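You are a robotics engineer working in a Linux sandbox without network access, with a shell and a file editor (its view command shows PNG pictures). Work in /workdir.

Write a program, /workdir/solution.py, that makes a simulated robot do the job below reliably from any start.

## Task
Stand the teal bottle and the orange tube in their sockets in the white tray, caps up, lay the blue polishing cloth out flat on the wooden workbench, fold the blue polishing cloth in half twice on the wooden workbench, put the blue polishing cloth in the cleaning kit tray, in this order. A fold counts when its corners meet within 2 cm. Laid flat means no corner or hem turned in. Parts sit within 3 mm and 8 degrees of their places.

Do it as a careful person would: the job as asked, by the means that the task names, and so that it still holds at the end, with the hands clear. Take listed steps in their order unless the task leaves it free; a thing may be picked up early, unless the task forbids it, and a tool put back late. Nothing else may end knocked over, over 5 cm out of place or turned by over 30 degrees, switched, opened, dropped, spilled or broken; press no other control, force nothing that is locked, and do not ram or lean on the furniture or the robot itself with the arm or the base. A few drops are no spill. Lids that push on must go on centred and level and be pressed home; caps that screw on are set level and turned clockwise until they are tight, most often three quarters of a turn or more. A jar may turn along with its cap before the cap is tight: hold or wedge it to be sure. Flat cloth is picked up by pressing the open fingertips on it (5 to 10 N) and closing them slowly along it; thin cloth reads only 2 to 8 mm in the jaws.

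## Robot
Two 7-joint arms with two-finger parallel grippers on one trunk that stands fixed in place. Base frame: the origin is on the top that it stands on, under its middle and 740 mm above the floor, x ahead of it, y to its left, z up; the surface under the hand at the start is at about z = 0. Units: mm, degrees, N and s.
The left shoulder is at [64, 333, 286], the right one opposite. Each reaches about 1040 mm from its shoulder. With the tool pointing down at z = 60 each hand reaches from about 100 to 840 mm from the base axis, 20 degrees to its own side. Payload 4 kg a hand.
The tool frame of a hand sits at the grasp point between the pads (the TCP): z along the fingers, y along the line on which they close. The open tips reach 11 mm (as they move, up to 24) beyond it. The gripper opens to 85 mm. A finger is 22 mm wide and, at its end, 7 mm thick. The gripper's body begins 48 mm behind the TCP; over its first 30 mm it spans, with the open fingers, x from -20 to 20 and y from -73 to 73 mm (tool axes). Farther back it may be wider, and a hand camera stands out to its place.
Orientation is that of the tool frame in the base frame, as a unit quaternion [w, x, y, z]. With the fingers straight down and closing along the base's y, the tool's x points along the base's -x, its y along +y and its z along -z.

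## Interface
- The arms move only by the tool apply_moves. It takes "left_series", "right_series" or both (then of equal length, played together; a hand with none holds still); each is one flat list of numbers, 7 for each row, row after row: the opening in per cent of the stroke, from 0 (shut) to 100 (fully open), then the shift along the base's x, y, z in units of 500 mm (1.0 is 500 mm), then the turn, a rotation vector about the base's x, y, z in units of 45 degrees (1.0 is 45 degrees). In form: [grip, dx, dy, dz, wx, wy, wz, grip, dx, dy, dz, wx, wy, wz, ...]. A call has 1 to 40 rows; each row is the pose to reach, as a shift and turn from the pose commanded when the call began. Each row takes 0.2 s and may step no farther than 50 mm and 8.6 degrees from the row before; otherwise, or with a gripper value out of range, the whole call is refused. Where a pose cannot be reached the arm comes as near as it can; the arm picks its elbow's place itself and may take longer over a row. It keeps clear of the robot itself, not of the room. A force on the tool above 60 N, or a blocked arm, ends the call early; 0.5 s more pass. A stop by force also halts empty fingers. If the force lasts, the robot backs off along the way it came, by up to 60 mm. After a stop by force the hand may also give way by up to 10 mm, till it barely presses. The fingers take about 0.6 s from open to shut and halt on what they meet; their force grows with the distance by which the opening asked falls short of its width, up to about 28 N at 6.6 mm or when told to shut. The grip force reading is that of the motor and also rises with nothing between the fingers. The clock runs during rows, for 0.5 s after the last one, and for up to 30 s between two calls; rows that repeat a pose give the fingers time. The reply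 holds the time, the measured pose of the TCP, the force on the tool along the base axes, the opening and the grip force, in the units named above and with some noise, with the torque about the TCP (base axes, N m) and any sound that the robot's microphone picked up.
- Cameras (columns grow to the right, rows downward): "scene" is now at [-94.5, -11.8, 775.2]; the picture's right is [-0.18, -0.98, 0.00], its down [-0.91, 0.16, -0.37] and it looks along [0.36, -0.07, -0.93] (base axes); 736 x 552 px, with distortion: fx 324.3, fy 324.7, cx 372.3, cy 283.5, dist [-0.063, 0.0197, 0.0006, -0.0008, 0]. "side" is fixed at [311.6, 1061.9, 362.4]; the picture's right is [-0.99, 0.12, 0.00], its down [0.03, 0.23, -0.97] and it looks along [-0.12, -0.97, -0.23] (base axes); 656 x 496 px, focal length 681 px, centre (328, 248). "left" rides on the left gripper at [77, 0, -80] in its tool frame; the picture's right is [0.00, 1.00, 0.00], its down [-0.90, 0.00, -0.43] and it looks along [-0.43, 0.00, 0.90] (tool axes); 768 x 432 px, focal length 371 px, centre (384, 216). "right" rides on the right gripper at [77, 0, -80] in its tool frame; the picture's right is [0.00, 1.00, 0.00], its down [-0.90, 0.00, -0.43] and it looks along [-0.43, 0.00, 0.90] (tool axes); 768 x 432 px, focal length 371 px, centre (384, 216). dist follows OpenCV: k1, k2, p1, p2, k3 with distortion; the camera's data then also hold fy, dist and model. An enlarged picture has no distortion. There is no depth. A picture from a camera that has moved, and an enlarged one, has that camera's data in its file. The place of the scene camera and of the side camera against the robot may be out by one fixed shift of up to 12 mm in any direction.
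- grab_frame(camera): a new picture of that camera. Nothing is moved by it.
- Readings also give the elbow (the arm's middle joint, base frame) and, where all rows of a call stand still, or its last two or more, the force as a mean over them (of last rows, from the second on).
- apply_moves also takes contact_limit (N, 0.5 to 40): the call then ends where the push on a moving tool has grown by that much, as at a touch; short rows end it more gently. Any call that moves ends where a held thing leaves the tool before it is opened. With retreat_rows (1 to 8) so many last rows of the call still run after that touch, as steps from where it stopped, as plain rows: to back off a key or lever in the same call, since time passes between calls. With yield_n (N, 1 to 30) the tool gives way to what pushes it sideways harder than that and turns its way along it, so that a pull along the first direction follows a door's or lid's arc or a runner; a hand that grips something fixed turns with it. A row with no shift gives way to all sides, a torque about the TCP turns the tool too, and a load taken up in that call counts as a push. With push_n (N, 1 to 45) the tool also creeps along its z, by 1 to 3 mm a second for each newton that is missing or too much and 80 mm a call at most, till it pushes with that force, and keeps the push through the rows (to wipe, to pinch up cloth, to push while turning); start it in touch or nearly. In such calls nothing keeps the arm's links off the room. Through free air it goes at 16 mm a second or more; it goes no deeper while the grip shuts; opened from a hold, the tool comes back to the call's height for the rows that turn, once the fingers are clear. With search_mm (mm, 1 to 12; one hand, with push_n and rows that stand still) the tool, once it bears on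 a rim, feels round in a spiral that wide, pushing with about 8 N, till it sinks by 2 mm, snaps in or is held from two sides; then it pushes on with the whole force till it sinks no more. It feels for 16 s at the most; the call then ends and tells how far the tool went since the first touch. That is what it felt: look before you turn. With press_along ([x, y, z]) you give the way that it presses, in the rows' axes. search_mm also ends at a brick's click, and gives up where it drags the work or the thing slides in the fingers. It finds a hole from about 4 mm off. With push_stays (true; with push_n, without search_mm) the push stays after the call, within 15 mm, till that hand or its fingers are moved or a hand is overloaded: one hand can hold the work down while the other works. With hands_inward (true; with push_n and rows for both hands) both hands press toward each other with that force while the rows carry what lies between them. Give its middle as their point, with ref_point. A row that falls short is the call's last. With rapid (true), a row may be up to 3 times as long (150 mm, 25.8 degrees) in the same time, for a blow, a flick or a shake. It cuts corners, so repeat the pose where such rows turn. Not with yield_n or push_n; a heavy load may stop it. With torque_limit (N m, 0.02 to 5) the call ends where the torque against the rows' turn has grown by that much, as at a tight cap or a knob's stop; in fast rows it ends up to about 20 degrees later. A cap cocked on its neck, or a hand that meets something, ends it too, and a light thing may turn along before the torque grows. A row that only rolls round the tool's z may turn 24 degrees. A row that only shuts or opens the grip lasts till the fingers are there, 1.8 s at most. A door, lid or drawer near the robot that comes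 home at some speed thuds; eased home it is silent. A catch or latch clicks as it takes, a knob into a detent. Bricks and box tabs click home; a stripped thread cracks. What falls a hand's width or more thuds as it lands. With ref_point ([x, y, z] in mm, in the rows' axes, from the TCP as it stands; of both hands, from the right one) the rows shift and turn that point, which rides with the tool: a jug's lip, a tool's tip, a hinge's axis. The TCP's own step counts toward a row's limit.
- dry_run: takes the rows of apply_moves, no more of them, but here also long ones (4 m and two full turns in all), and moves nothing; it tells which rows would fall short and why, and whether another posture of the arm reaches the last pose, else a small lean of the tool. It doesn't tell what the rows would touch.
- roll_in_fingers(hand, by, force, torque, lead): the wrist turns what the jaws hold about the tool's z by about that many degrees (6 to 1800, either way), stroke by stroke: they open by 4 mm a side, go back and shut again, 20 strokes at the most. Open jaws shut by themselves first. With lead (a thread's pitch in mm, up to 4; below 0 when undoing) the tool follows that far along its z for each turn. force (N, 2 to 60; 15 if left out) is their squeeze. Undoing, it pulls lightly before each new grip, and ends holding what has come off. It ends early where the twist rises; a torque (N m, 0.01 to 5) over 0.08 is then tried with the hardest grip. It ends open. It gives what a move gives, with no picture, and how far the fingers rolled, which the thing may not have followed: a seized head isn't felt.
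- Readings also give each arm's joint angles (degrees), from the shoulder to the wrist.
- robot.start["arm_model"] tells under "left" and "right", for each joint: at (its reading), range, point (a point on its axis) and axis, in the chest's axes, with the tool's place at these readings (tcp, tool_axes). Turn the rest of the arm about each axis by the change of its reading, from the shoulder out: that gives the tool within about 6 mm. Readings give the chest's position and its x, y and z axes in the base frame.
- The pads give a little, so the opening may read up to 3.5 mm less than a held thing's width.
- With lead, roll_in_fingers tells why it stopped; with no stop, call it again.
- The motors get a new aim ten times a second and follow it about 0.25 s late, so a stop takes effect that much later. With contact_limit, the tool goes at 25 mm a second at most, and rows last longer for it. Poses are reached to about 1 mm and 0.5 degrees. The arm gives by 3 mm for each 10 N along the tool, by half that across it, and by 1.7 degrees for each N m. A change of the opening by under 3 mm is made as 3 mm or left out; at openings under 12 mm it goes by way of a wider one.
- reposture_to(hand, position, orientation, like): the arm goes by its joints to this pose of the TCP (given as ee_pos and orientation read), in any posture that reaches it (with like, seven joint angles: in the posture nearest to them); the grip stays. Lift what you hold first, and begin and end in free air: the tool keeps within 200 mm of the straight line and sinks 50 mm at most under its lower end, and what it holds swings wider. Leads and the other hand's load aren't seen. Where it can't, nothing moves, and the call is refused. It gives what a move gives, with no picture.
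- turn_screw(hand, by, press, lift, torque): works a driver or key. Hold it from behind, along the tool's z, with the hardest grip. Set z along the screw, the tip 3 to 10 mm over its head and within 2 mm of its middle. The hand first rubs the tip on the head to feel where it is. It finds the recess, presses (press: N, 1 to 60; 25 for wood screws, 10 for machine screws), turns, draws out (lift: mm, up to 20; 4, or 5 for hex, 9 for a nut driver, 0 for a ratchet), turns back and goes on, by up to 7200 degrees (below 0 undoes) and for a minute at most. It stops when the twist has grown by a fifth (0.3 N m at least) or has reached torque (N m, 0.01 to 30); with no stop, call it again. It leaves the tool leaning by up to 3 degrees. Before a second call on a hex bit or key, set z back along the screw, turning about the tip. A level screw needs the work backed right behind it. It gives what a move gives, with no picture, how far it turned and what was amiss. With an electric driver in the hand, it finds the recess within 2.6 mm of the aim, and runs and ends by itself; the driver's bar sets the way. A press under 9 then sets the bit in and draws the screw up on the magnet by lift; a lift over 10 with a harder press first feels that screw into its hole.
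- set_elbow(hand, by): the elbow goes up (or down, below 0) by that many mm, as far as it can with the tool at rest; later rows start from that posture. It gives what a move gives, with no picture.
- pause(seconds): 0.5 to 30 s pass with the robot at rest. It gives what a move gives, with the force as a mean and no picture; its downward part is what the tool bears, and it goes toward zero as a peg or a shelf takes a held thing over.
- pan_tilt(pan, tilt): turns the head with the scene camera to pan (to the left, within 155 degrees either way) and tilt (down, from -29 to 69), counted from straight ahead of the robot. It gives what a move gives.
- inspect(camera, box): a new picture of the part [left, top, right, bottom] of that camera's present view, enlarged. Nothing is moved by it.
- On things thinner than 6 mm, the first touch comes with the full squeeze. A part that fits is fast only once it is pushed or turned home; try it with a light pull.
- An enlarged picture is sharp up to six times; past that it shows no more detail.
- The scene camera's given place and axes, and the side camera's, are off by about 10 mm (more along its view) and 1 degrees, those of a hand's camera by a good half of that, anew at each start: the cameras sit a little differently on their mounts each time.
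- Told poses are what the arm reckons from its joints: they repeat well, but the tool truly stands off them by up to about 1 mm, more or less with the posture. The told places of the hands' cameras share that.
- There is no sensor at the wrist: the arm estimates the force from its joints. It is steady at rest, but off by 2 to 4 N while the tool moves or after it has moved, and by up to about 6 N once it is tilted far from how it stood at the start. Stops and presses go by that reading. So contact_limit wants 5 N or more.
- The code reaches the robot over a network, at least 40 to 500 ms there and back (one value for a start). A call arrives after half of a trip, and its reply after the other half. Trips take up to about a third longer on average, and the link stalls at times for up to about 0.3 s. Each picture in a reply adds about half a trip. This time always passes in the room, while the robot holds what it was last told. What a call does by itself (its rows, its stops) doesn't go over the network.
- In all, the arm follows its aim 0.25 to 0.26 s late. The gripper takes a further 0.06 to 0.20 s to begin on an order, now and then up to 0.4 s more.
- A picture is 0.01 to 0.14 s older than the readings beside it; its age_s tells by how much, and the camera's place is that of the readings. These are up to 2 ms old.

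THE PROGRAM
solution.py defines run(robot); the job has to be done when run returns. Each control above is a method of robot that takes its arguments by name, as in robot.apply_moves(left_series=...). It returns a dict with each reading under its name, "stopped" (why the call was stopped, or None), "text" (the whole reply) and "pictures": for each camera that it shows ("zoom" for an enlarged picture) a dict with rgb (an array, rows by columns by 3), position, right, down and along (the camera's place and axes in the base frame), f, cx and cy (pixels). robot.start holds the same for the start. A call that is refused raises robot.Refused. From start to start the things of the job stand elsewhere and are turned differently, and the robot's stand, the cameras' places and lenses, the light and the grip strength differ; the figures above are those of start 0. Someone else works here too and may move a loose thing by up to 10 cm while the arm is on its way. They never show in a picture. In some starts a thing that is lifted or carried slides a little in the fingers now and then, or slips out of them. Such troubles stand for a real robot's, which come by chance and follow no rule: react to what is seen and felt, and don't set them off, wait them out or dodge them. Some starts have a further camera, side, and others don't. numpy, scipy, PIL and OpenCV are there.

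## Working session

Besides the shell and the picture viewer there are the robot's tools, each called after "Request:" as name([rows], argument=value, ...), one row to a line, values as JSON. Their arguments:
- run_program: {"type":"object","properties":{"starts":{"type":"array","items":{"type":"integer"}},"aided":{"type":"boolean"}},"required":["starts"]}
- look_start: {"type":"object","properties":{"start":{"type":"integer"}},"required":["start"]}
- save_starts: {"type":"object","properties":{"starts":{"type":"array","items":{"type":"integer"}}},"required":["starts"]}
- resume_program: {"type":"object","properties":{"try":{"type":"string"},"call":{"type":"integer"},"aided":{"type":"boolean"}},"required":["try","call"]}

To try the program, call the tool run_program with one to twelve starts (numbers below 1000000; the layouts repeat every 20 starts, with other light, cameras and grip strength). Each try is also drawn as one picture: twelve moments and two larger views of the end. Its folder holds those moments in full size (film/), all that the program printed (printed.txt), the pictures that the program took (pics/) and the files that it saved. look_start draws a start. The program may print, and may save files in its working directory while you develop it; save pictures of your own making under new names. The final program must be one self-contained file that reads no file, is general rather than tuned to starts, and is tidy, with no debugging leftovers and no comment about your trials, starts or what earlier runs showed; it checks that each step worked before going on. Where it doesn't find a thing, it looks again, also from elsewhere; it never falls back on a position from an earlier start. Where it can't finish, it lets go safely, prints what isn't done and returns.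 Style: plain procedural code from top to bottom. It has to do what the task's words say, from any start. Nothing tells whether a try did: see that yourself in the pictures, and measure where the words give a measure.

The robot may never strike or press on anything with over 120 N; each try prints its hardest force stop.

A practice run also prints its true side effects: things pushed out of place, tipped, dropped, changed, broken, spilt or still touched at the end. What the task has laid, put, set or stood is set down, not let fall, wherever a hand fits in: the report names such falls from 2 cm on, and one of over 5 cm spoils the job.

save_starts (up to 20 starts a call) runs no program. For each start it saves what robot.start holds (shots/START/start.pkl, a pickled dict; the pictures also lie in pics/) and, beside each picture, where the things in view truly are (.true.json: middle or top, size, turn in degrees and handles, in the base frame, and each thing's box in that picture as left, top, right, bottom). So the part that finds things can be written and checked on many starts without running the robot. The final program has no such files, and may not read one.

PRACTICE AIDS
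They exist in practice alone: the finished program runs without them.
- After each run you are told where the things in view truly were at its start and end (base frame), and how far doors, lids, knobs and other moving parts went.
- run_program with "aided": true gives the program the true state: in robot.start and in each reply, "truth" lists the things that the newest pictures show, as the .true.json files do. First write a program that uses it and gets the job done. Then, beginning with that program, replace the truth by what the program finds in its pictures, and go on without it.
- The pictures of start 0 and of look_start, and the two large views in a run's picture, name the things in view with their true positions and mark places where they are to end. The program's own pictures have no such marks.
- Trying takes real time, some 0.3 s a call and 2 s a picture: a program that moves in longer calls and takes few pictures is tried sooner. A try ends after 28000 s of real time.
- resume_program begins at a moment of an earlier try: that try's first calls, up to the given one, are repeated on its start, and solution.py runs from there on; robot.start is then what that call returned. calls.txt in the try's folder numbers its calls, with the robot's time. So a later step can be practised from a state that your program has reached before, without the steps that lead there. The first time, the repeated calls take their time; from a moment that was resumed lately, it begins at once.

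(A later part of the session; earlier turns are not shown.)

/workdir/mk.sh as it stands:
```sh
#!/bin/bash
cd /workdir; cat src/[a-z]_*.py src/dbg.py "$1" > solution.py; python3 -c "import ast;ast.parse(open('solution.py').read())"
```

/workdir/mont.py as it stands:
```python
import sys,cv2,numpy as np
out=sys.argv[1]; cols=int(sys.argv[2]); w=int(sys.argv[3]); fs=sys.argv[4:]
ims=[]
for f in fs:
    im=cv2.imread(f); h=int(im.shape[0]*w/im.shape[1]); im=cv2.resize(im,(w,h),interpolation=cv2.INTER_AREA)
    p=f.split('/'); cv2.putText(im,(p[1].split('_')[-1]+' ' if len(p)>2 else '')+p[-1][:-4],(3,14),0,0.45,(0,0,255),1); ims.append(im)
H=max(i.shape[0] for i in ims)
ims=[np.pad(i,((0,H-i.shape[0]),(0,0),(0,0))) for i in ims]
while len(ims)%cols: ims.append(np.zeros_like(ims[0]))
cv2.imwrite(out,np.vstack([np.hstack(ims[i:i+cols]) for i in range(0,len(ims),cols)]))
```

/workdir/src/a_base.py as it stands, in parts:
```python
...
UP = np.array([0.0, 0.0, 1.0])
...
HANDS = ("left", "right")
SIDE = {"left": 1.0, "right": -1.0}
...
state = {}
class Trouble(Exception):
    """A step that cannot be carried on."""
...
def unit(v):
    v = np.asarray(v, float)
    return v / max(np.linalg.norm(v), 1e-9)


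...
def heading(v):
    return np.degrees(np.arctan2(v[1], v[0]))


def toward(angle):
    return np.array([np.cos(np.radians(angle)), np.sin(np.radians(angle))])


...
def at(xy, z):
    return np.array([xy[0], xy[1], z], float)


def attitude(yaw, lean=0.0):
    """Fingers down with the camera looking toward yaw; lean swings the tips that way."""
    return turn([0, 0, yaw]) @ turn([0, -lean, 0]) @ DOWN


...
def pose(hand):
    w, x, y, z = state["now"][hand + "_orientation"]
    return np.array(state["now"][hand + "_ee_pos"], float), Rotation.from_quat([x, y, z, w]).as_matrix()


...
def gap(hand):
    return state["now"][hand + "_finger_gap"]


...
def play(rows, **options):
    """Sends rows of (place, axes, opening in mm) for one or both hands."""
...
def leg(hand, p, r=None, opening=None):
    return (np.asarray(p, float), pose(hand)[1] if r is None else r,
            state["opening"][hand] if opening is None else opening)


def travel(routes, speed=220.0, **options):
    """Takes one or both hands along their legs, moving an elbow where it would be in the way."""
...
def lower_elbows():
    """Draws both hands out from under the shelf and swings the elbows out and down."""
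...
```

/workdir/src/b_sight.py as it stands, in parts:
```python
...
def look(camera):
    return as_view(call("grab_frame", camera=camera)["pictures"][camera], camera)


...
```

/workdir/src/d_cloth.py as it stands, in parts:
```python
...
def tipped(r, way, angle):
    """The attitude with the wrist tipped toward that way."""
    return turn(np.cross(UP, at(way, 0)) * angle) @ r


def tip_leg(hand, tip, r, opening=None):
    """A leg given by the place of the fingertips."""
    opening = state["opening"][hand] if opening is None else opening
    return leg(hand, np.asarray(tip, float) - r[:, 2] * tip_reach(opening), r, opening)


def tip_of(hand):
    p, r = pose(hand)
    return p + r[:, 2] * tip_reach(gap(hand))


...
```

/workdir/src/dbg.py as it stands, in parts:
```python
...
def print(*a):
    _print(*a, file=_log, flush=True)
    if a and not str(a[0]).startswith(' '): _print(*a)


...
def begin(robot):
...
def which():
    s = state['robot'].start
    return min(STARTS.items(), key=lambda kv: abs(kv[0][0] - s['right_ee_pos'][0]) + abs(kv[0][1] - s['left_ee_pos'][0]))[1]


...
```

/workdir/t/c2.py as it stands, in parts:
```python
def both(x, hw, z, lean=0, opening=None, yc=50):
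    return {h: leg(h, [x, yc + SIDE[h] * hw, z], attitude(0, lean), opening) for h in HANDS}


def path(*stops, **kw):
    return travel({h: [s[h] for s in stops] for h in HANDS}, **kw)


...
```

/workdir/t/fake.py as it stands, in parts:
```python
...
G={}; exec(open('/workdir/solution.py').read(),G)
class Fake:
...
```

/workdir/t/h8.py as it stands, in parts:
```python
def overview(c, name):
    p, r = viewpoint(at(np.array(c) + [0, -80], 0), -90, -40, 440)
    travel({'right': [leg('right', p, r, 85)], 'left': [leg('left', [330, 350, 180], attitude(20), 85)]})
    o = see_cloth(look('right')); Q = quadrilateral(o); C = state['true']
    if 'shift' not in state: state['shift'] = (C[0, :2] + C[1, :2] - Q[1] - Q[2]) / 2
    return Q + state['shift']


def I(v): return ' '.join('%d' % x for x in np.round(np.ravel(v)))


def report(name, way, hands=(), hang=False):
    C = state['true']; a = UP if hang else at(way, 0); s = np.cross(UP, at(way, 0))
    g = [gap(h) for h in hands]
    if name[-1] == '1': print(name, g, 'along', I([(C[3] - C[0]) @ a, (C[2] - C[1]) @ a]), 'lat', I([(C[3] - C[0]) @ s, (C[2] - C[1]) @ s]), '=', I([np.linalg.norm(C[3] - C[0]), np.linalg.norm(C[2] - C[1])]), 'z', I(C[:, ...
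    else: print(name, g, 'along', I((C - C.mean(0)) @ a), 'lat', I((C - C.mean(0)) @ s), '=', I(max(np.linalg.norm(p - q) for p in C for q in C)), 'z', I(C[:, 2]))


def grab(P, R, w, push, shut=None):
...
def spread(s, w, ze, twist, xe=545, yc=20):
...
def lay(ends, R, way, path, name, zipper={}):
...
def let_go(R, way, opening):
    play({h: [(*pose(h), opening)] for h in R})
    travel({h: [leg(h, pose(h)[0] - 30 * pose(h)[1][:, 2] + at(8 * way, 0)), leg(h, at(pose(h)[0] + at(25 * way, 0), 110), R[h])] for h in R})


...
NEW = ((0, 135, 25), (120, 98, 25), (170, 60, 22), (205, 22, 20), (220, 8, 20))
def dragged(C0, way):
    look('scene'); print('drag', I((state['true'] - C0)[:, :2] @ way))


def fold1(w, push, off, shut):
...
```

View /workdir/v/a.png

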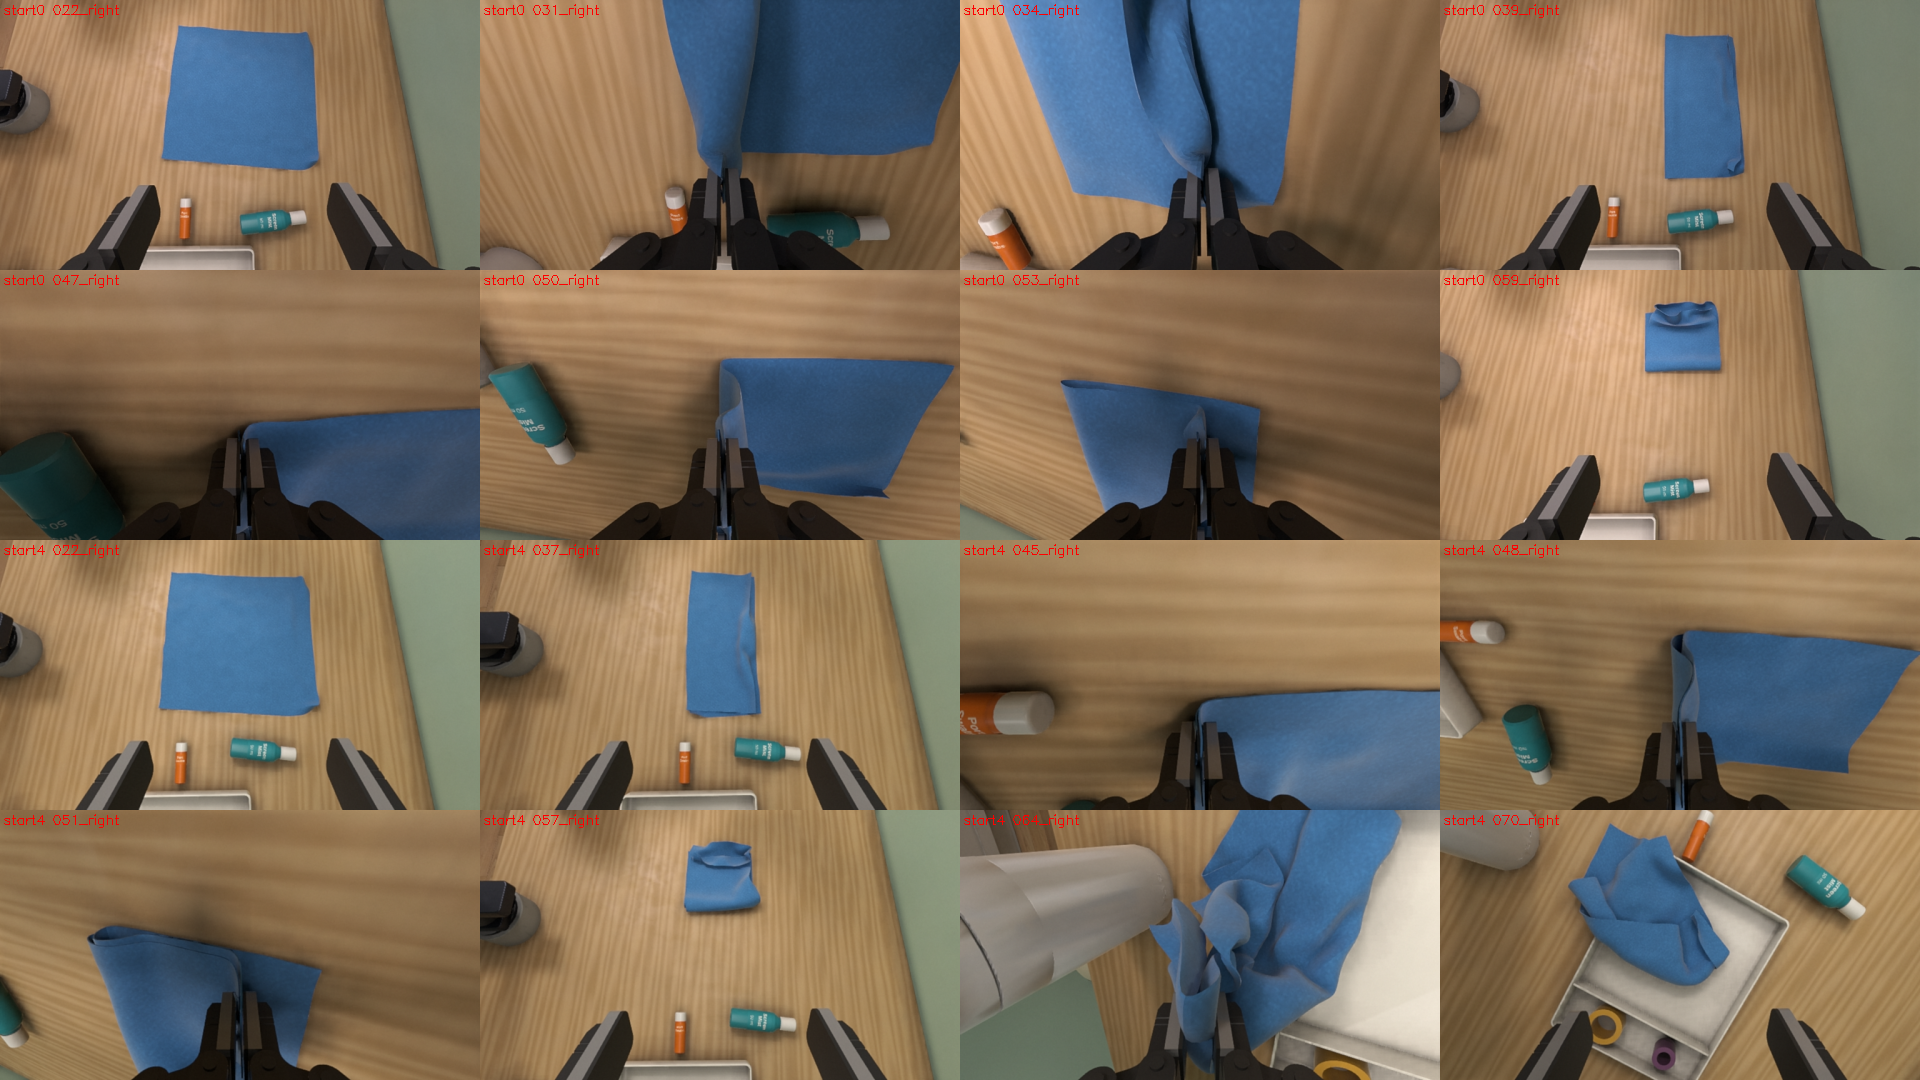

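```bash
cd /workdir
cat > t/b11.py <<'E'
def nip(spots, push=8):
    """spots: hand -> (corner, inward unit, D, w, R). The inner finger stays put."""
    def row(h, o):
        c, d, D, w, r = spots[h]
        return at(c + (D - o / 2) * d, 0)
    W = {h: spots[h][3] for h in spots}; R = {h: spots[h][4] for h in spots}
    travel({h: [tip_leg(h, row(h, W[h]) + 60 * UP, R[h], W[h]), tip_leg(h, row(h, W[h]) + (7 + 11 * abs(R[h][2, 0])) * UP, R[h], W[h])] for h in spots})
    base = {h: pose(h) for h in spots}
    F = [1, 1, 1, 1, .8, .6, .4, .24, 0, 0, 0]; G = [1, 1, 1, .8, .6, .4, .24, .04, .04, .04, .04]
    play({h: [(base[h][0] + row(h, g * W[h]) - row(h, W[h]), base[h][1], f * W[h]) for f, g in zip(F, G)] for h in spots}, push_n=push)
    if any(gap(h) < 1.3 for h in spots): raise Trouble('no grip %s' % [gap(h) for h in spots])


def carry(A, way, target, short, tilt, zend, name, apex=100):
    P = {h: tip_of(h)[:2] for h in HANDS}
    def L(h, E, s, z, a): return tip_leg(h, at(P[h] + s * (E[h] - P[h]), z), tipped(A(h, min(1, s * 1.2)), way, a))
    look('scene'); T = target(P); E = {h: T[h] - short * way for h in P}
    print('held' + name, [gap(h) for h in HANDS], I(state['true'][:, 2]))
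    if travel({h: [L(h, E, *k) for k in ((.04, 32, 0), (.2, apex * .78, 0), (.45, apex, tilt * .4))] for h in P}, speed=130): raise Trouble('slip')
    look('right'); T2 = target(P); E = {h: T2[h] - short * way for h in P}
    if travel({h: [L(h, E, *k) for k in ((.7, apex * .82, tilt * .8), (.9, 40, tilt), (1, zend, tilt))] for h in P}, speed=120): raise Trouble('slip')
    look('right'); report('laid' + name, way)
    play({h: [(*pose(h), 34)] for h in P})
    travel({h: [leg(h, pose(h)[0] - 35 * pose(h)[1][:, 2] + at(10 * way, 0)), leg(h, at(pose(h)[0] + at(15 * way, 0), 110), A(h, 1))] for h in P})


def fold1d(D, w, tilt, short, zend):
    C = state['true'][:, :2]
    al = heading(C[0] - C[1]) - 90; u = toward(al + 90); way = toward(al)
    def A(h, s): return attitude(al + SIDE[h] * (45 + 90 * s))
    nip({h: (C[i], unit(way - SIDE[h] * u), D, w, A(h, 0)) for h, i in (('left', 0), ('right', 1))})
    def target(P):
        C = state['true'][:, :2]; m = (C[2] + C[3]) / 2; v = unit(C[3] - C[2]); half = np.linalg.norm(P['left'] - P['right']) / 2
        return {h: m + SIDE[h] * half * v for h in HANDS}
    carry(A, way, target, short, tilt, zend, '1')
    Q = overview((450, 20), 'fold1'); report('fold1', way)
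    return Q


def fold2m(Q, w, inset):
    C0 = state['true']; C = C0[:, :2]
    way = unit(C[0] + C[3] - C[1] - C[2]); al = heading(way) - 90; n = toward(al)
    R = {'right': attitude(al, 6), 'left': attitude(al + 180, 6)}
    P = {'left': C.mean(0) - inset * n}; K = (Q[1] + Q[2]) / 2
    P['right'] = K + 18 * n + .5 * ((P['left'] - K) @ way) * way
    print(' P', P, K)
    travel({'left': [leg('left', [480, 250, 150], attitude(150))], 'right': [leg('right', [370, -100, 170], attitude(-20))]})
    grab(P, R, w, 9); print([gap(h) for h in HANDS]); dragged(C0, way)
    lay({h: P[h] + way * 75 - 40 * n for h in P}, R, way, ((0, 128, 25), (120, 92, 25), (165, 58, 22), (197, 23, 20), (212, 9, 20)), '2')
    let_go(R, way, 36)
    travel({'left': [leg('left', [450, 300, 150], attitude(110))]})
    Q = overview((420, 20), 'fold2'); report('fold2', way); state['way2'] = way
    return Q


def fold2d(Q, D, w, tilt, short):
    C = state['true'][:, :2]
    way = unit(C[0] + C[3] - C[1] - C[2]); al = heading(way) - 90; n = toward(al)
    def A(h, s): return tipped(attitude(al + (225 - 90 * s if h == 'left' else -45 + 90 * s)), SIDE[h] * n, 10)
    travel({'left': [leg('left', [520, 200, 150], attitude(140)), leg('left', [560, -50, 150], attitude(200))], 'right': [leg('right', [350, -140, 170], attitude(-45))] * 2})
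    m = (C[1] + C[2]) / 2; d = unit(way - n)
    m += d * (max(C[1] @ d, C[2] @ d) - m @ d) * .5
    nip({'left': (m, d, D, w, A('left', 0)), 'right': (Q[2], unit(way + n), 34, 54, A('right', 0))}, 9)
    def target(P):
        C = state['true'][:, :2]; t = (C[0] + C[3]) / 2 - D * .707 * n
        k = t - n * ((P['left'] - P['right']) @ n)
        return {'left': t, 'right': k + way * ((Q[1] - k) @ way + (D - 34) * .7)}
    carry(A, way, target, short, tilt, 18, '2', 95)
    travel({'left': [leg('left', [480, 330, 150], attitude(110))], 'right': [leg('right', [370, 0, 170], attitude(-20))]})
    Q = overview((440, 80), 'fold2'); report('fold2', way); state['way2'] = way
    return Q


WALL = 680
ORDER = [0, 1, 2, 4, 5, 6, 7, 8]


def run(robot):
    begin(robot)
    i = ORDER.index(which())
    v = (((34, 50, 16, 19, 10), (28, 44, 16, 16, 10), (40, 56, 16, 22, 10), (34, 50, 5, 19, 16))[i % 4],
         ((66, 18), (44, 64, 16, 26), (74, 18), (36, 56, 16, 20), (52, 72, 16, 30), (60, 16), (40, 60, 16, 24), (70, 20))[i])
    print('V', v)
    lower_elbows()
    try:
        spread(7, 54, 24, 25, xe=535)
        Q = fold1d(*v[0])
        if max(np.linalg.norm(state['true'][a, :2] - state['true'][b, :2]) for a, b in ((0, 3), (1, 2))) < 25:
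            Q = (fold2m if len(v[1]) == 2 else fold2d)(Q, *v[1])
    except Trouble as e:
        print('TROUBLE', e)
E
cat t/h8.py t/b11.py > t/s11.py; ./mk.sh t/s11.py
cat > t/fake6.py <<'E'
import sys; sys.path.insert(0,'/workdir/t')
from fake import *
def sq(x0,x1,y0,y1): return np.array([[x1,y1],[x0,y1],[x0,y0],[x1,y0]],float)
k=int(sys.argv[1])
Qs=[sq(270,560,-112,175),sq(415,560,-120,170),sq(415,560,25,170)]
Ts=[[[286,189,0],[271,-99,0],[553,-111,0],[563,156,0]],[[560,170,8],[555,-115,8],[555,-115,12],[560,170,4]],[[560,170,0]]*4]
G['see_cloth']=lambda v:0
f=Fake(k,[[[296,162,13],[351,89,1],[385,-76,1],[431,176,1]]]*2)
def quad(o):
    f.truths=[Ts.pop(0)]; G['state']['true']=np.array(f.truths[0],float); return Qs.pop(0)
G['quadrilateral']=quad
G['state']['shift']=0
G['run'](f)
print({h:np.round(G["joints"](h)).tolist() for h in G["HANDS"]})
E
cd /tmp && for k in 0 1 2 4 5 ; do python3 /workdir/t/fake6.py $k 2>&1 | tail -2 | cut -c1-140; grep "^  t" log.txt | tail -1 | cut -c1-100; done
```

```text
fold2 [] along 0 0 0 0 lat 0 0 0 0 = 0 z 0 0 0 0
{'left': [-54.0, 70.0, -118.0, 126.0, 57.0, 99.0, 80.0], 'right': [-53.0, 65.0, -114.0, 105.0, 39.0, 69.0, 31.0]}
  t89 r p[ 420 -177  315] g85.0 F[0 0 0] el470 l p[330 350 180] g85.0 F[0 0 0] el433 
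fold2 [] along 0 0 0 0 lat 0 0 0 0 = 0 z 0 0 0 0
{'left': [-58.0, 63.0, -113.0, 126.0, 56.0, 91.0, 86.0], 'right': [-46.0, 57.0, -104.0, 102.0, 34.0, 61.0, 34.0]}
  t90 r p[ 440 -117  315] g85.0 F[0 0 0] el519 l p[330 350 180] g85.0 F[0 0 0] el479 
fold2 [] along 0 0 0 0 lat 0 0 0 0 = 0 z 0 0 0 0
{'left': [-53.0, 70.0, -119.0, 126.0, 57.0, 100.0, 79.0], 'right': [-53.0, 65.0, -114.0, 105.0, 39.0, 69.0, 31.0]}
  t90 r p[ 420 -177  315] g85.0 F[0 0 0] el469 l p[330 350 180] g85.0 F[0 0 0] el432 
fold2 [] along 0 0 0 0 lat 0 0 0 0 = 0 z 0 0 0 0
{'left': [-57.0, 64.0, -114.0, 126.0, 56.0, 92.0, 85.0], 'right': [-46.0, 58.0, -105.0, 102.0, 35.0, 61.0, 32.0]}
  t89 r p[ 440 -117  315] g85.0 F[0 0 0] el513 l p[330 350 180] g85.0 F[0 0 0] el472 
fold2 [] along 0 0 0 0 lat 0 0 0 0 = 0 z 0 0 0 0
{'left': [-57.0, 64.0, -113.0, 126.0, 56.0, 91.0, 85.0], 'right': [-46.0, 57.0, -104.0, 102.0, 34.0, 60.0, 33.0]}
  t90 r p[ 440 -117  315] g85.0 F[0 0 0] el518 l p[330 350 180] g85.0 F[0 0 0] el476 
```

Request:
run_program(starts=[0,1,2,4], aided=true)

```text
start 0: the program ran to its end; ended at 120 s after 43 calls; force stops 0; side effects: none; picture: runs/027_start0/film.png
truly, at the start (base frame, mm): teal mist bottle middle [478.0, -210.0, 16.0], turned -84.0 degrees; orange swab tube middle [330.0, -205.0, 9.0], turned 0.0 degrees; blue polishing cloth middle [364.0, 90.0, 16.0], its own corners [[296.0, 162.0, 13.0], [351.0, 89.0, 1.0], [385.0, -76.0, 1.0], [431.0, 176.0, 1.0]], 36% lying open; wooden workbench top [339.0, -135.0, 0.0], turned 90.0 degrees; cleaning kit tray top [340.0, -353.0, 4.0], turned 90.0 degrees; cleaning kit tray middle [340.0, -385.0, 15.0], turned -90.0 degrees
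truly, at the end (base frame, mm): teal mist bottle middle [478.0, -210.0, 16.0], turned -84.0 degrees; orange swab tube middle [330.0, -205.0, 9.0], turned 0.0 degrees; blue polishing cloth middle [455.0, 45.0, 3.0], its own corners [[523.0, -10.0, 6.0], [511.0, -3.0, 18.0], [502.0, -46.0, 1.0], [519.0, -20.0, 7.0]], 28% lying open; wooden workbench top [339.0, -135.0, 0.0], turned 90.0 degrees; cleaning kit tray top [340.0, -353.0, 4.0], turned 90.0 degrees; cleaning kit tray middle [340.0, -385.0, 15.0], turned -90.0 degrees
V ((34, 50, 16, 19, 10), (66, 18))
flat 284 189 2 270 -101 7 554 -112 1 561 157 1 sides 279 290 284 269 shear 1.6
held1 [2.0, 2.7] 7 10 1 1
laid1 [] along 14 27 lat 17 -18 = 27 36 z 16 17 1 1
fold1 [] along 7 18 lat 7 -17 = 18 29 z 16 17 1 1
[7.5, 11.9]
drag -17 28 20 -21
hang2 [2.4, 11.6] along 0 15 -9 -7 lat -13 -3 20 -4 = 55 z 10 25 1 3
fold2 [] along 10 17 -27 0 lat -9 3 11 -5 = 47 z 6 18 1 7

start 1: the program ran to its end; ended at 57 s after 19 calls; force stops 0; side effects: kit cloth is still touched; picture: runs/027_start1/film.png
truly, at the start (base frame, mm): teal mist bottle middle [441.0, -202.0, 16.0], turned -94.0 degrees; orange swab tube middle [330.0, -205.0, 9.0], turned 0.0 degrees; blue polishing cloth middle [364.0, 90.0, 16.0], its own corners [[296.0, 162.0, 13.0], [351.0, 89.0, 1.0], [385.0, -77.0, 1.0], [431.0, 175.0, 1.0]], 36% lying open; wooden workbench top [339.0, -135.0, 0.0], turned 90.0 degrees; cleaning kit tray top [340.0, -354.0, 4.0], turned 90.0 degrees; cleaning kit tray middle [340.0, -385.0, 15.0], turned -90.0 degrees
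truly, at the end (base frame, mm): teal mist bottle middle [441.0, -202.0, 16.0], turned -94.0 degrees; orange swab tube middle [330.0, -205.0, 9.0], turned 0.0 degrees; blue polishing cloth middle [424.0, 29.0, 1.0], its own corners [[301.0, 167.0, 0.0], [296.0, -83.0, 8.0], [563.0, -113.0, 1.0], [562.0, 160.0, 1.0]], 94% lying open; wooden workbench top [339.0, -135.0, 0.0], turned 90.0 degrees; cleaning kit tray top [340.0, -354.0, 4.0], turned 90.0 degrees; cleaning kit tray middle [340.0, -385.0, 15.0], turned -90.0 degrees
V ((28, 44, 16, 16, 10), (44, 64, 16, 26))
flat 285 187 2 275 -102 7 563 -113 1 562 160 1 sides 278 289 288 273 shear 1.9
TROUBLE no grip [0.0, 1.6]

start 2: the program ran to its end; ended at 72 s after 28 calls; force stops 0; side effects: none; picture: runs/027_start2/film.png
truly, at the start (base frame, mm): teal mist bottle middle [444.0, -187.0, 16.0], turned -95.0 degrees; orange swab tube middle [330.0, -205.0, 9.0], turned 0.0 degrees; blue polishing cloth middle [364.0, 90.0, 16.0], its own corners [[296.0, 162.0, 13.0], [351.0, 89.0, 1.0], [385.0, -76.0, 1.0], [431.0, 176.0, 1.0]], 36% lying open; wooden workbench top [339.0, -135.0, 0.0], turned 90.0 degrees; cleaning kit tray top [340.0, -353.0, 4.0], turned 90.0 degrees; cleaning kit tray middle [340.0, -385.0, 15.0], turned -90.0 degrees
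truly, at the end (base frame, mm): teal mist bottle middle [444.0, -187.0, 16.0], turned -95.0 degrees; orange swab tube middle [330.0, -205.0, 9.0], turned 0.0 degrees; blue polishing cloth middle [494.0, 18.0, 2.0], its own corners [[554.0, 161.0, 4.0], [541.0, -98.0, 16.0], [567.0, -121.0, 1.0], [556.0, 161.0, 1.0]], 49% lying open; wooden workbench top [339.0, -135.0, 0.0], turned 90.0 degrees; cleaning kit tray top [340.0, -353.0, 4.0], turned 90.0 degrees; cleaning kit tray middle [340.0, -385.0, 15.0], turned -90.0 degrees
V ((40, 56, 16, 22, 10), (74, 18))
flat 284 191 2 268 -98 7 552 -110 1 561 157 1 sides 279 289 284 267 shear 1.5
held1 [1.7, 1.9] 12 9 1 1
laid1 [] along 21 26 lat 18 -25 = 34 39 z 21 17 1 1
fold1 [] along 2 27 lat 0 -22 = 4 38 z 4 16 1 1

start 4: the program ran to its end; ended at 80 s after 28 calls; force stops 0; side effects: none; picture: runs/027_start4/film.png
truly, at the start (base frame, mm): teal mist bottle middle [468.0, -188.0, 16.0], turned -97.0 degrees; orange swab tube middle [330.0, -205.0, 9.0], turned 0.0 degrees; blue polishing cloth middle [364.0, 90.0, 16.0], its own corners [[296.0, 162.0, 13.0], [351.0, 89.0, 1.0], [385.0, -76.0, 1.0], [431.0, 176.0, 1.0]], 36% lying open; wooden workbench top [339.0, -135.0, 0.0], turned 90.0 degrees; cleaning kit tray top [340.0, -353.0, 4.0], turned 90.0 degrees; cleaning kit tray middle [340.0, -385.0, 15.0], turned -90.0 degrees
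truly, at the end (base frame, mm): teal mist bottle middle [468.0, -188.0, 16.0], turned -97.0 degrees; orange swab tube middle [330.0, -205.0, 9.0], turned 0.0 degrees; blue polishing cloth middle [501.0, 18.0, 2.0], its own corners [[503.0, 158.0, 3.0], [517.0, -103.0, 21.0], [568.0, -121.0, 1.0], [562.0, 158.0, 1.0]], 44% lying open; wooden workbench top [339.0, -135.0, 0.0], turned 90.0 degrees; cleaning kit tray top [340.0, -353.0, 4.0], turned 90.0 degrees; cleaning kit tray middle [340.0, -385.0, 15.0], turned -90.0 degrees
V ((34, 50, 5, 19, 16), (36, 56, 16, 20))
flat 283 189 2 268 -100 7 554 -115 1 560 156 1 sides 279 289 286 271 shear 1.9
held1 [1.4, 2.2] 13 8 1 1
laid1 [] along 13 34 lat 22 -20 = 36 45 z 26 23 1 1
fold1 [] along 59 52 lat 3 -15 = 59 58 z 3 21 1 1
```

```bash
cd /workdir
cat > t/b12.py <<'E'
def fold2z(Q, end, D, off, zend, short, side=15, zturn=88, push=9):
    C = state['true'][:, :2]
    mov, sta = ([1, 2], [0, 3]) if end == 'R' else ([0, 3], [1, 2])
    way = unit(C[sta].sum(0) - C[mov].sum(0)); n = toward(heading(way * np.sign(way[1])) - 90); al = heading(n)
    k0 = Q[3] if end == 'R' else Q[0]
    R = {'right': attitude(al, 6), 'left': attitude(al + 180, 6)}; w = D + off
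    lip = min(C[mov] @ way); inner = max(C[mov] @ n)
    P = {'right': (lip + D - w / 2) * way + (inner + side) * n, 'left': k0 + (D - w / 2) * way - 20 * n}
    lat = np.mean(C[mov] @ n) - P['right'] @ n; apart = (P['left'] - P['right']) @ n
    travel({'left': [leg('left', [470, 200, 150], attitude(150))], 'right': [leg('right', [330, -60, 170], attitude(-20))]})
    C0 = state['true']; grab(P, R, w, push); look('right')
    print(end, 'held', gap('right'), gap('left'), 'apart %d' % apart, 'moved', I((state['true'] - C0)[:, :2] @ way), 'z', I(state['true'][:, 2]))
    way = np.array([0, np.sign(way[1])]); n = np.array([1., 0]); R = {'right': attitude(0, 6), 'left': attitude(180, 6)}
    S = np.array([350., -120 if end == 'R' else 190])
    def L(h, o, z, a, n=n): return tip_leg(h, at(o + (h == 'left') * apart * n, z), tipped(R[h], way, a))
    t = tip_of('right')[:2]
    if travel({h: [L(h, t + 25 * way, 90, 0), L(h, (t + S) / 2 + 40 * way, 200, 20), L(h, S, 275, 36)] for h in HANDS}, speed=150): raise Trouble('slip')
    look('scene'); C = state['true']; print('hang', I(C[sta[1]] - C[sta[0]]), 'z', I(C[:, 2]))
    if travel({h: [L(h, S + s * way, z, a) for s, z, a in ((95, 232, 28), (190, 135, 14), (222, zturn, 6))] for h in HANDS}, speed=130): raise Trouble('slip')
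    look('right'); C = state['true']; T = C[sta, :2].mean(0); print('half', I(C[sta[1]] - C[sta[0]]), 'at', I(T), 'z', I(C[:, 2]))
    E = T + short * way - lat * n; t = tip_of('right')[:2]
    if travel({h: [L(h, t + s * (E - t), z, a) for s, z, a in ((.3, 92, 0), (.65, 72, -4), (.9, zend + 14, -6), (1, zend, -6))] for h in HANDS}, speed=110): raise Trouble('slip')
    look('right'); print('shift', I(state['true'][sta, :2].mean(0) - T)); report('laid2', way)
    play({h: [(*pose(h), 40)] for h in HANDS})
    travel({h: [leg(h, at(pose(h)[0], 120), R[h])] for h in HANDS})
    travel({'left': [leg('left', [450, 300, 150], attitude(110))]})
    Q = overview((410, 0), 'fold2'); report('fold2', way); state['way2'] = -way
    return Q


ORDER = [0, 1, 2, 4, 5, 6, 7, 8, 9, 10, 11, 12]


def run(robot):
    begin(robot)
    i = ORDER.index(which())
    v = (('R', 48, 8, 30, 28), ('R', 42, 8, 30, 26), ('L', 52, 8, 30, 28), ('R', 54, 8, 36, 30))[i % 4]
    print('V', v)
    try:
        if robot.start['time'] < 1:
            lower_elbows(); state['xf'] = 450
            spread(7, 54, 24, 25)
            Q = fold1(68, 9, (0, 0), 0)
        else: Q = overview((390, 20), '')
        Q = fold2z(Q, *v)
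    except Trouble as e:
        print('TROUBLE', e)
E
cat t/h8.py t/b12.py > t/s12.py; ./mk.sh t/s12.py; echo 'print({h:np.round(G["joints"](h)).tolist() for h in G["HANDS"]})' >> t/fake4.py
sed -i 's/^G\[.run.\](f)/_f=G.get("fold2z")\nif _f:\n    def g(Q,end,*a):\n        c=[[335,-95,0]]*4 if end=="R" else [[335,165,0]]*4\n        _l=G["look"]; n=[0]\n        def lk(cam):\n            n[0]+=1\n            if n[0]==2: f.truths=[c]\n            return _l(cam)\n        G["look"]=lk\n        return _f(Q,end,*a)\n    G["fold2z"]=g\n&/' t/fake4.py
cd /tmp && for k in 0 1 2 4 ; do python3 /workdir/t/fake4.py $k 2>&1 | tail -2 | cut -c1-140; grep -c elbow log.txt;  grep "^  t" log.txt | tail -1 | cut -c1-100; done
```

```text
TROUBLE an arm has no way to its next pose
{'left': [-10.0, 58.0, -89.0, 83.0, 42.0, 65.0, -68.0], 'right': [55.0, 30.0, -7.0, 81.0, 24.0, 95.0, 116.0]}
5
  t82 l p[462 -60 274] g2.3 F[0 0 0] el511 r p[348 -60 274] g2.3 F[0 0 0] el649 
TROUBLE an arm has no way to its next pose
{'left': [-10.0, 58.0, -89.0, 83.0, 42.0, 65.0, -68.0], 'right': [55.0, 30.0, -7.0, 81.0, 24.0, 95.0, 116.0]}
5
  t82 l p[462 -60 274] g2.3 F[0 0 0] el511 r p[348 -60 274] g2.3 F[0 0 0] el649 
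TROUBLE an arm has no way to its next pose
{'left': [4.0, 54.0, -74.0, 74.0, 53.0, 113.0, -74.0], 'right': [9.0, 60.0, -98.0, 96.0, 74.0, 72.0, 69.0]}
5
  t80 l p[455 144 246] g2.3 F[0 0 0] el536 r p[351 144 246] g2.3 F[0 0 0] el499 
TROUBLE an arm has no way to its next pose
{'left': [-10.0, 58.0, -89.0, 83.0, 42.0, 65.0, -68.0], 'right': [55.0, 30.0, -7.0, 81.0, 24.0, 95.0, 116.0]}
5
  t82 l p[462 -60 274] g2.3 F[0 0 0] el511 r p[348 -60 274] g2.3 F[0 0 0] el649 
```

```bash
cd /workdir && sed -i 's/return tip_leg(h, at(o + (h == .left.) \* apart \* n, z), tipped(R\[h\], way, a))/return tip_leg(h, at(o + (h == "left") * apart * n, z), tipped(R[h], np.array([0, SIDE[h]]), a))/; s/((.3, 92, 0), (.65, 72, -4), (.9, zend + 14, -6), (1, zend, -6))/((.3, 92, 0), (.65, 72, 0), (.9, zend + 14, 0), (1, zend, 0))/' t/b12.py; cat t/h8.py t/b12.py > t/s12.py; ./mk.sh t/s12.py; cd /tmp && for k in 0 1 2 4 ; do python3 /workdir/t/fake4.py $k 2>&1 | tail -2 | cut -c1-140; grep -c elbow log.txt;  grep "^  t" log.txt | tail -1 | cut -c1-100; done
```

```text
fold2 [] along 0 0 0 0 lat 0 0 0 0 = 0 z 0 0 0 0
{'left': [-52.0, 73.0, -121.0, 126.0, 57.0, 103.0, 77.0], 'right': [-59.0, 61.0, -111.0, 106.0, 33.0, 67.0, 38.0]}
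4
  t92 r p[ 410 -197  315] g85.0 F[0 0 0] el492 l p[330 350 180] g85.0 F[0 0 0] el415 
fold2 [] along 0 0 0 0 lat 0 0 0 0 = 0 z 0 0 0 0
{'left': [-52.0, 73.0, -121.0, 126.0, 57.0, 103.0, 77.0], 'right': [-59.0, 61.0, -111.0, 106.0, 33.0, 67.0, 38.0]}
4
  t93 r p[ 410 -197  315] g85.0 F[0 0 0] el492 l p[330 350 180] g85.0 F[0 0 0] el415 
fold2 [] along 0 0 0 0 lat 0 0 0 0 = 0 z 0 0 0 0
{'left': [-53.0, 71.0, -119.0, 126.0, 57.0, 100.0, 79.0], 'right': [-57.0, 66.0, -115.0, 106.0, 38.0, 71.0, 32.0]}
4
  t93 r p[ 410 -197  315] g85.0 F[0 0 0] el464 l p[330 350 180] g85.0 F[0 0 0] el429 
fold2 [] along 0 0 0 0 lat 0 0 0 0 = 0 z 0 0 0 0
{'left': [-52.0, 73.0, -121.0, 126.0, 57.0, 103.0, 77.0], 'right': [-59.0, 62.0, -111.0, 106.0, 33.0, 67.0, 37.0]}
4
  t93 r p[ 410 -197  315] g85.0 F[0 0 0] el491 l p[330 350 180] g85.0 F[0 0 0] el415 
```

Request:
run_program(starts=[0,1,2,4], aided=true)

```text
start 0: the program ran to its end; ended at 122 s after 43 calls; force stops 0; side effects: none; picture: runs/028_start0/film.png
truly, at the start (base frame, mm): teal mist bottle middle [478.0, -210.0, 16.0], turned -84.0 degrees; orange swab tube middle [330.0, -205.0, 9.0], turned 0.0 degrees; blue polishing cloth middle [364.0, 90.0, 16.0], its own corners [[296.0, 162.0, 13.0], [351.0, 89.0, 1.0], [385.0, -76.0, 1.0], [431.0, 176.0, 1.0]], 36% lying open; wooden workbench top [339.0, -135.0, 0.0], turned 90.0 degrees; cleaning kit tray top [340.0, -353.0, 4.0], turned 90.0 degrees; cleaning kit tray middle [340.0, -385.0, 15.0], turned -90.0 degrees
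truly, at the end (base frame, mm): teal mist bottle middle [478.0, -210.0, 16.0], turned -84.0 degrees; orange swab tube middle [330.0, -205.0, 9.0], turned 0.0 degrees; blue polishing cloth middle [403.0, 9.0, 8.0], its own corners [[317.0, -25.0, 1.0], [355.0, -54.0, 27.0], [354.0, -41.0, 22.0], [358.0, -71.0, 1.0]], 27% lying open; wooden workbench top [339.0, -135.0, 0.0], turned 90.0 degrees; cleaning kit tray top [340.0, -353.0, 4.0], turned 90.0 degrees; cleaning kit tray middle [340.0, -385.0, 15.0], turned -90.0 degrees
V ('R', 48, 8, 30, 28)
flat 290 186 1 280 -105 6 564 -113 1 573 156 1 sides 285 291 284 269 shear 1.9
[2.7, 2.7]
fold1 [] along 5 7 lat -11 -6 = 16 10 z 27 7 12 16
R held 3.1 9.2 apart 90 moved -25 16 22 -24 z 27 29 14 17
hang 34 -10 -7 z 26 292 279 19
half 32 -53 0 at 338 -40 z 1 115 99 1
shift 0 0
laid2 [] along 13 14 14 -40 lat 21 -5 -6 -11 = 79 z 1 58 42 1
fold2 [] along 23 -6 7 -23 lat 29 -9 -8 -12 = 62 z 1 27 22 1

start 1: the program ran to its end; ended at 104 s after 43 calls; force stops 0; side effects: none; picture: runs/028_start1/film.png
truly, at the start (base frame, mm): teal mist bottle middle [441.0, -202.0, 16.0], turned -94.0 degrees; orange swab tube middle [330.0, -205.0, 9.0], turned 0.0 degrees; blue polishing cloth middle [364.0, 90.0, 16.0], its own corners [[296.0, 162.0, 13.0], [351.0, 89.0, 1.0], [385.0, -77.0, 1.0], [431.0, 175.0, 1.0]], 36% lying open; wooden workbench top [339.0, -135.0, 0.0], turned 90.0 degrees; cleaning kit tray top [340.0, -354.0, 4.0], turned 90.0 degrees; cleaning kit tray middle [340.0, -385.0, 15.0], turned -90.0 degrees
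truly, at the end (base frame, mm): teal mist bottle middle [441.0, -202.0, 16.0], turned -94.0 degrees; orange swab tube middle [330.0, -205.0, 9.0], turned 0.0 degrees; blue polishing cloth middle [463.0, -42.0, 8.0], its own corners [[375.0, -97.0, 1.0], [402.0, -106.0, 13.0], [407.0, -107.0, 11.0], [408.0, -112.0, 1.0]], 25% lying open; wooden workbench top [339.0, -135.0, 0.0], turned 90.0 degrees; cleaning kit tray top [340.0, -354.0, 4.0], turned 90.0 degrees; cleaning kit tray middle [340.0, -385.0, 15.0], turned -90.0 degrees
V ('R', 42, 8, 30, 26)
flat 294 189 1 282 -100 7 566 -111 1 572 157 1 sides 280 289 284 268 shear 2.0
[2.4, 2.4]
fold1 [] along 8 6 lat -13 -5 = 15 9 z 6 8 12 3
R held 8.9 4.1 apart 85 moved -19 18 19 -18 z 7 9 6 3
hang 29 -7 4 z 1 277 277 5
half 36 -5 0 at 398 -110 z 1 95 96 1
shift -6 5
laid2 [] along -3 11 10 -18 lat 24 -3 -10 -10 = 52 z 1 37 38 1
fold2 [] along 8 0 -2 -6 lat 23 -4 -9 -10 = 36 z 1 13 11 1

start 2: the program ran to its end; ended at 108 s after 44 calls; force stops 0; side effects: none; picture: runs/028_start2/film.png
truly, at the start (base frame, mm): teal mist bottle middle [444.0, -187.0, 16.0], turned -95.0 degrees; orange swab tube middle [330.0, -205.0, 9.0], turned 0.0 degrees; blue polishing cloth middle [364.0, 90.0, 16.0], its own corners [[296.0, 162.0, 13.0], [351.0, 89.0, 1.0], [385.0, -76.0, 1.0], [431.0, 176.0, 1.0]], 36% lying open; wooden workbench top [339.0, -135.0, 0.0], turned 90.0 degrees; cleaning kit tray top [340.0, -353.0, 4.0], turned 90.0 degrees; cleaning kit tray middle [340.0, -385.0, 15.0], turned -90.0 degrees
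truly, at the end (base frame, mm): teal mist bottle middle [444.0, -187.0, 16.0], turned -95.0 degrees; orange swab tube middle [330.0, -205.0, 9.0], turned 0.0 degrees; blue polishing cloth middle [449.0, 99.0, 9.0], its own corners [[404.0, 172.0, 15.0], [343.0, 129.0, 1.0], [423.0, 180.0, 1.0], [477.0, 77.0, 10.0]], 28% lying open; wooden workbench top [339.0, -135.0, 0.0], turned 90.0 degrees; cleaning kit tray top [340.0, -353.0, 4.0], turned 90.0 degrees; cleaning kit tray middle [340.0, -385.0, 15.0], turned -90.0 degrees
V ('L', 52, 8, 30, 28)
flat 294 186 2 282 -103 7 565 -111 1 571 156 1 sides 279 289 283 267 shear 1.5
[2.4, 2.4]
fold1 [] along 4 6 lat -11 -5 = 13 8 z 9 9 12 4
L held 2.4 8.9 apart 93 moved 21 -27 -27 -21 z 17 9 12 6
hang 68 -9 -15 z 282 20 5 191
half 87 39 0 at 388 158 z 100 1 1 21
shift -6 -2
laid2 [] along -1 -1 -51 52 lat -14 -67 13 67 = 144 z 44 1 1 9
fold2 [] along -32 10 -40 62 lat -8 -69 11 65 = 144 z 15 1 1 10

start 4: the program ran to its end; ended at 125 s after 43 calls; force stops 0; side effects: none; picture: runs/028_start4/film.png
truly, at the start (base frame, mm): teal mist bottle middle [468.0, -188.0, 16.0], turned -97.0 degrees; orange swab tube middle [330.0, -205.0, 9.0], turned 0.0 degrees; blue polishing cloth middle [364.0, 90.0, 16.0], its own corners [[296.0, 162.0, 13.0], [351.0, 89.0, 1.0], [385.0, -76.0, 1.0], [431.0, 176.0, 1.0]], 36% lying open; wooden workbench top [339.0, -135.0, 0.0], turned 90.0 degrees; cleaning kit tray top [340.0, -353.0, 4.0], turned 90.0 degrees; cleaning kit tray middle [340.0, -385.0, 15.0], turned -90.0 degrees
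truly, at the end (base frame, mm): teal mist bottle middle [468.0, -188.0, 16.0], turned -97.0 degrees; orange swab tube middle [330.0, -205.0, 9.0], turned 0.0 degrees; blue polishing cloth middle [387.0, -12.0, 6.0], its own corners [[299.0, -68.0, 1.0], [315.0, -84.0, 11.0], [327.0, -72.0, 8.0], [336.0, -78.0, 1.0]], 26% lying open; wooden workbench top [339.0, -135.0, 0.0], turned 90.0 degrees; cleaning kit tray top [340.0, -353.0, 4.0], turned 90.0 degrees; cleaning kit tray middle [340.0, -385.0, 15.0], turned -90.0 degrees
V ('R', 54, 8, 36, 30)
flat 292 185 3 281 -104 6 564 -113 1 573 155 1 sides 283 289 283 268 shear 1.8
[2.9, 2.9]
fold1 [] along 14 7 lat -7 -5 = 20 9 z 23 9 11 11
R held 6.5 10.1 apart 91 moved -25 23 24 -26 z 24 44 12 11
hang 31 -16 -9 z 28 307 278 19
half 38 -11 0 at 318 -70 z 1 131 98 1
shift 0 -2
laid2 [] along -12 18 15 -22 lat 22 4 -10 -16 = 91 z 1 80 48 1
fold2 [] along 8 -8 4 -2 lat 20 4 -8 -17 = 38 z 1 11 8 1
```

```bash
cd /workdir
grep -n -i -E "diag|pull|shear" t/s5.py t/s6.py t/s7.py | head; grep -h -E "^(V|flat|pull|diag|fold1)" runs/019_start*/printed.txt | cut -c1-130 | head -40
```

```text
t/s5.py:35:    print(name, I(C), 'sides', I([np.linalg.norm(C[i] - C[i - 1]) for i in range(4)]), 'shear %.1f' % (heading(C[0] - C[1]) - 90 - side))
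t/s5.py:51:def unshear(pull, push):
t/s5.py:55:    play({h: [(pose(h)[0] + SIDE[h] * at(d, 0) * pull * s, pose(h)[1], 0) for s in (0, 0, 0, 0, .25, .5, .75, 1, 1)] for h in P}, push_n=push)
t/s5.py:56:    look('scene'); print('pulled', I(state['true']))
t/s5.py:58:    flat('unsheared')
t/s5.py:143:        if v[0]: unshear((10, 16, 22)[i // 4], 5)
t/s6.py:35:    print(name, I(C), 'sides', I([np.linalg.norm(C[i] - C[i - 1]) for i in range(4)]), 'shear %.1f' % (heading(C[0] - C[1]) - 90 - side))
t/s7.py:35:    print(name, I(C), 'sides', I([np.linalg.norm(C[i] - C[i - 1]) for i in range(4)]), 'shear %.1f' % (heading(C[0] - C[1]) - 90 - side))
V (False, 0.5, (60, 10, 1, 'noz'), (1, 42, 66, 10))
flat 291 178 1 286 -111 7 567 -124 1 570 156 1 sides 280 289 281 280 shear 2.6
fold1 [] along 10 -29 lat 4 4 = 11 29 z 12 8 8 9
V (True, 0.5, (70, 10, 1, 'noz'), (1, 42, 66, 10))
flat 296 183 1 286 -104 7 566 -121 1 574 157 2 sides 279 287 281 278 shear 2.4
pulled 298 185 1 282 -108 2 566 -122 1 591 162 1
fold1 [] along 9 -27 lat 7 9 = 11 28 z 11 6 7 8
V (True, 1, (70, 10, 1, 'noz'), (1, 48, 78, 10))
flat 295 181 1 286 -106 7 565 -123 1 574 156 2 sides 280 287 280 279 shear 2.5
pulled 308 193 1 299 -95 6 578 -116 1 599 169 1
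fold1 [] along 6 -28 lat 3 4 = 7 29 z 10 8 8 7
V (False, 1, (60, 10, 1, 'zon'), (1, 48, 78, 10))
flat 291 177 1 286 -112 7 566 -124 1 571 156 1 sides 281 289 280 280 shear 2.4
fold1 [] along 10 -28 lat 5 5 = 11 29 z 11 8 8 8
V (False, 1, (70, 10, -1, 'zon'), (-1, 48, 78, 10))
flat 290 178 2 284 -111 7 564 -122 1 570 156 1 sides 281 289 280 278 shear 2.2
fold1 [] along 10 -28 lat 5 4 = 11 29 z 12 7 7 8
V (False, 0.5, (60, 10, -1, 'zon'), (-1, 42, 66, 10))
flat 288 181 5 282 -108 7 565 -123 1 567 159 1 sides 280 289 283 282 shear 2.6
fold1 [] along 10 -28 lat 3 4 = 12 28 z 14 7 6 9
V (False, 0.5, (70, 10, 1, 'zon'), (1, 48, 78, 10))
flat 292 178 1 285 -110 7 566 -124 1 572 156 1 sides 281 288 281 280 shear 2.3
fold1 [] along 9 -28 lat 4 4 = 10 28 z 12 7 8 9
V (False, 0.5, (60, 10, 1, 'noz'), (1, 48, 78, 10))
flat 289 175 1 286 -112 7 570 -123 1 575 154 1 sides 287 287 284 277 shear 2.6
fold1 [] along 3 -27 lat 1 4 = 4 27 z 19 7 6 16
V (True, 0.5, (70, 10, -1, 'noz'), (-1, 48, 78, 10))
flat 292 187 1 281 -102 6 557 -123 12 568 157 2 sides 278 289 277 280 shear 3.1
pulled 297 184 1 270 -112 3 560 -122 11 591 167 1
fold1 [] along 7 8 lat -37 -10 = 38 14 z 9 9 3 1
V (False, 1, (60, 10, 1, 'zon'), (1, 42, 66, 10))
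flat 290 177 1 286 -111 7 568 -123 1 573 155 1 sides 284 288 282 278 shear 2.6
fold1 [] along 13 -28 lat 4 4 = 14 29 z 20 8 8 15
V (False, 1, (70, 10, 1, 'zon'), (1, 42, 66, 10))
flat 296 184 4 284 -103 7 568 -126 1 572 157 2 sides 277 287 285 283 shear 2.7
fold1 [] along 10 -28 lat 5 7 = 12 28 z 16 9 9 10
V (False, 1, (60, 10, -1, 'noz'), (-1, 42, 66, 10))
flat 293 178 1 286 -110 7 566 -124 1 572 156 1 sides 280 288 280 280 shear 2.3
fold1 [] along 3 -29 lat 1 4 = 4 30 z 11 8 8 9
```

```bash
cd /workdir && (ls runs/028_start1/pics/*right.png | tail -4; ls runs/028_start4/pics/*right.png | tail -4) > /tmp/l; python3 mont.py v/a.png 4 480 $(cat /tmp/l)
```

```text
(no output)
```

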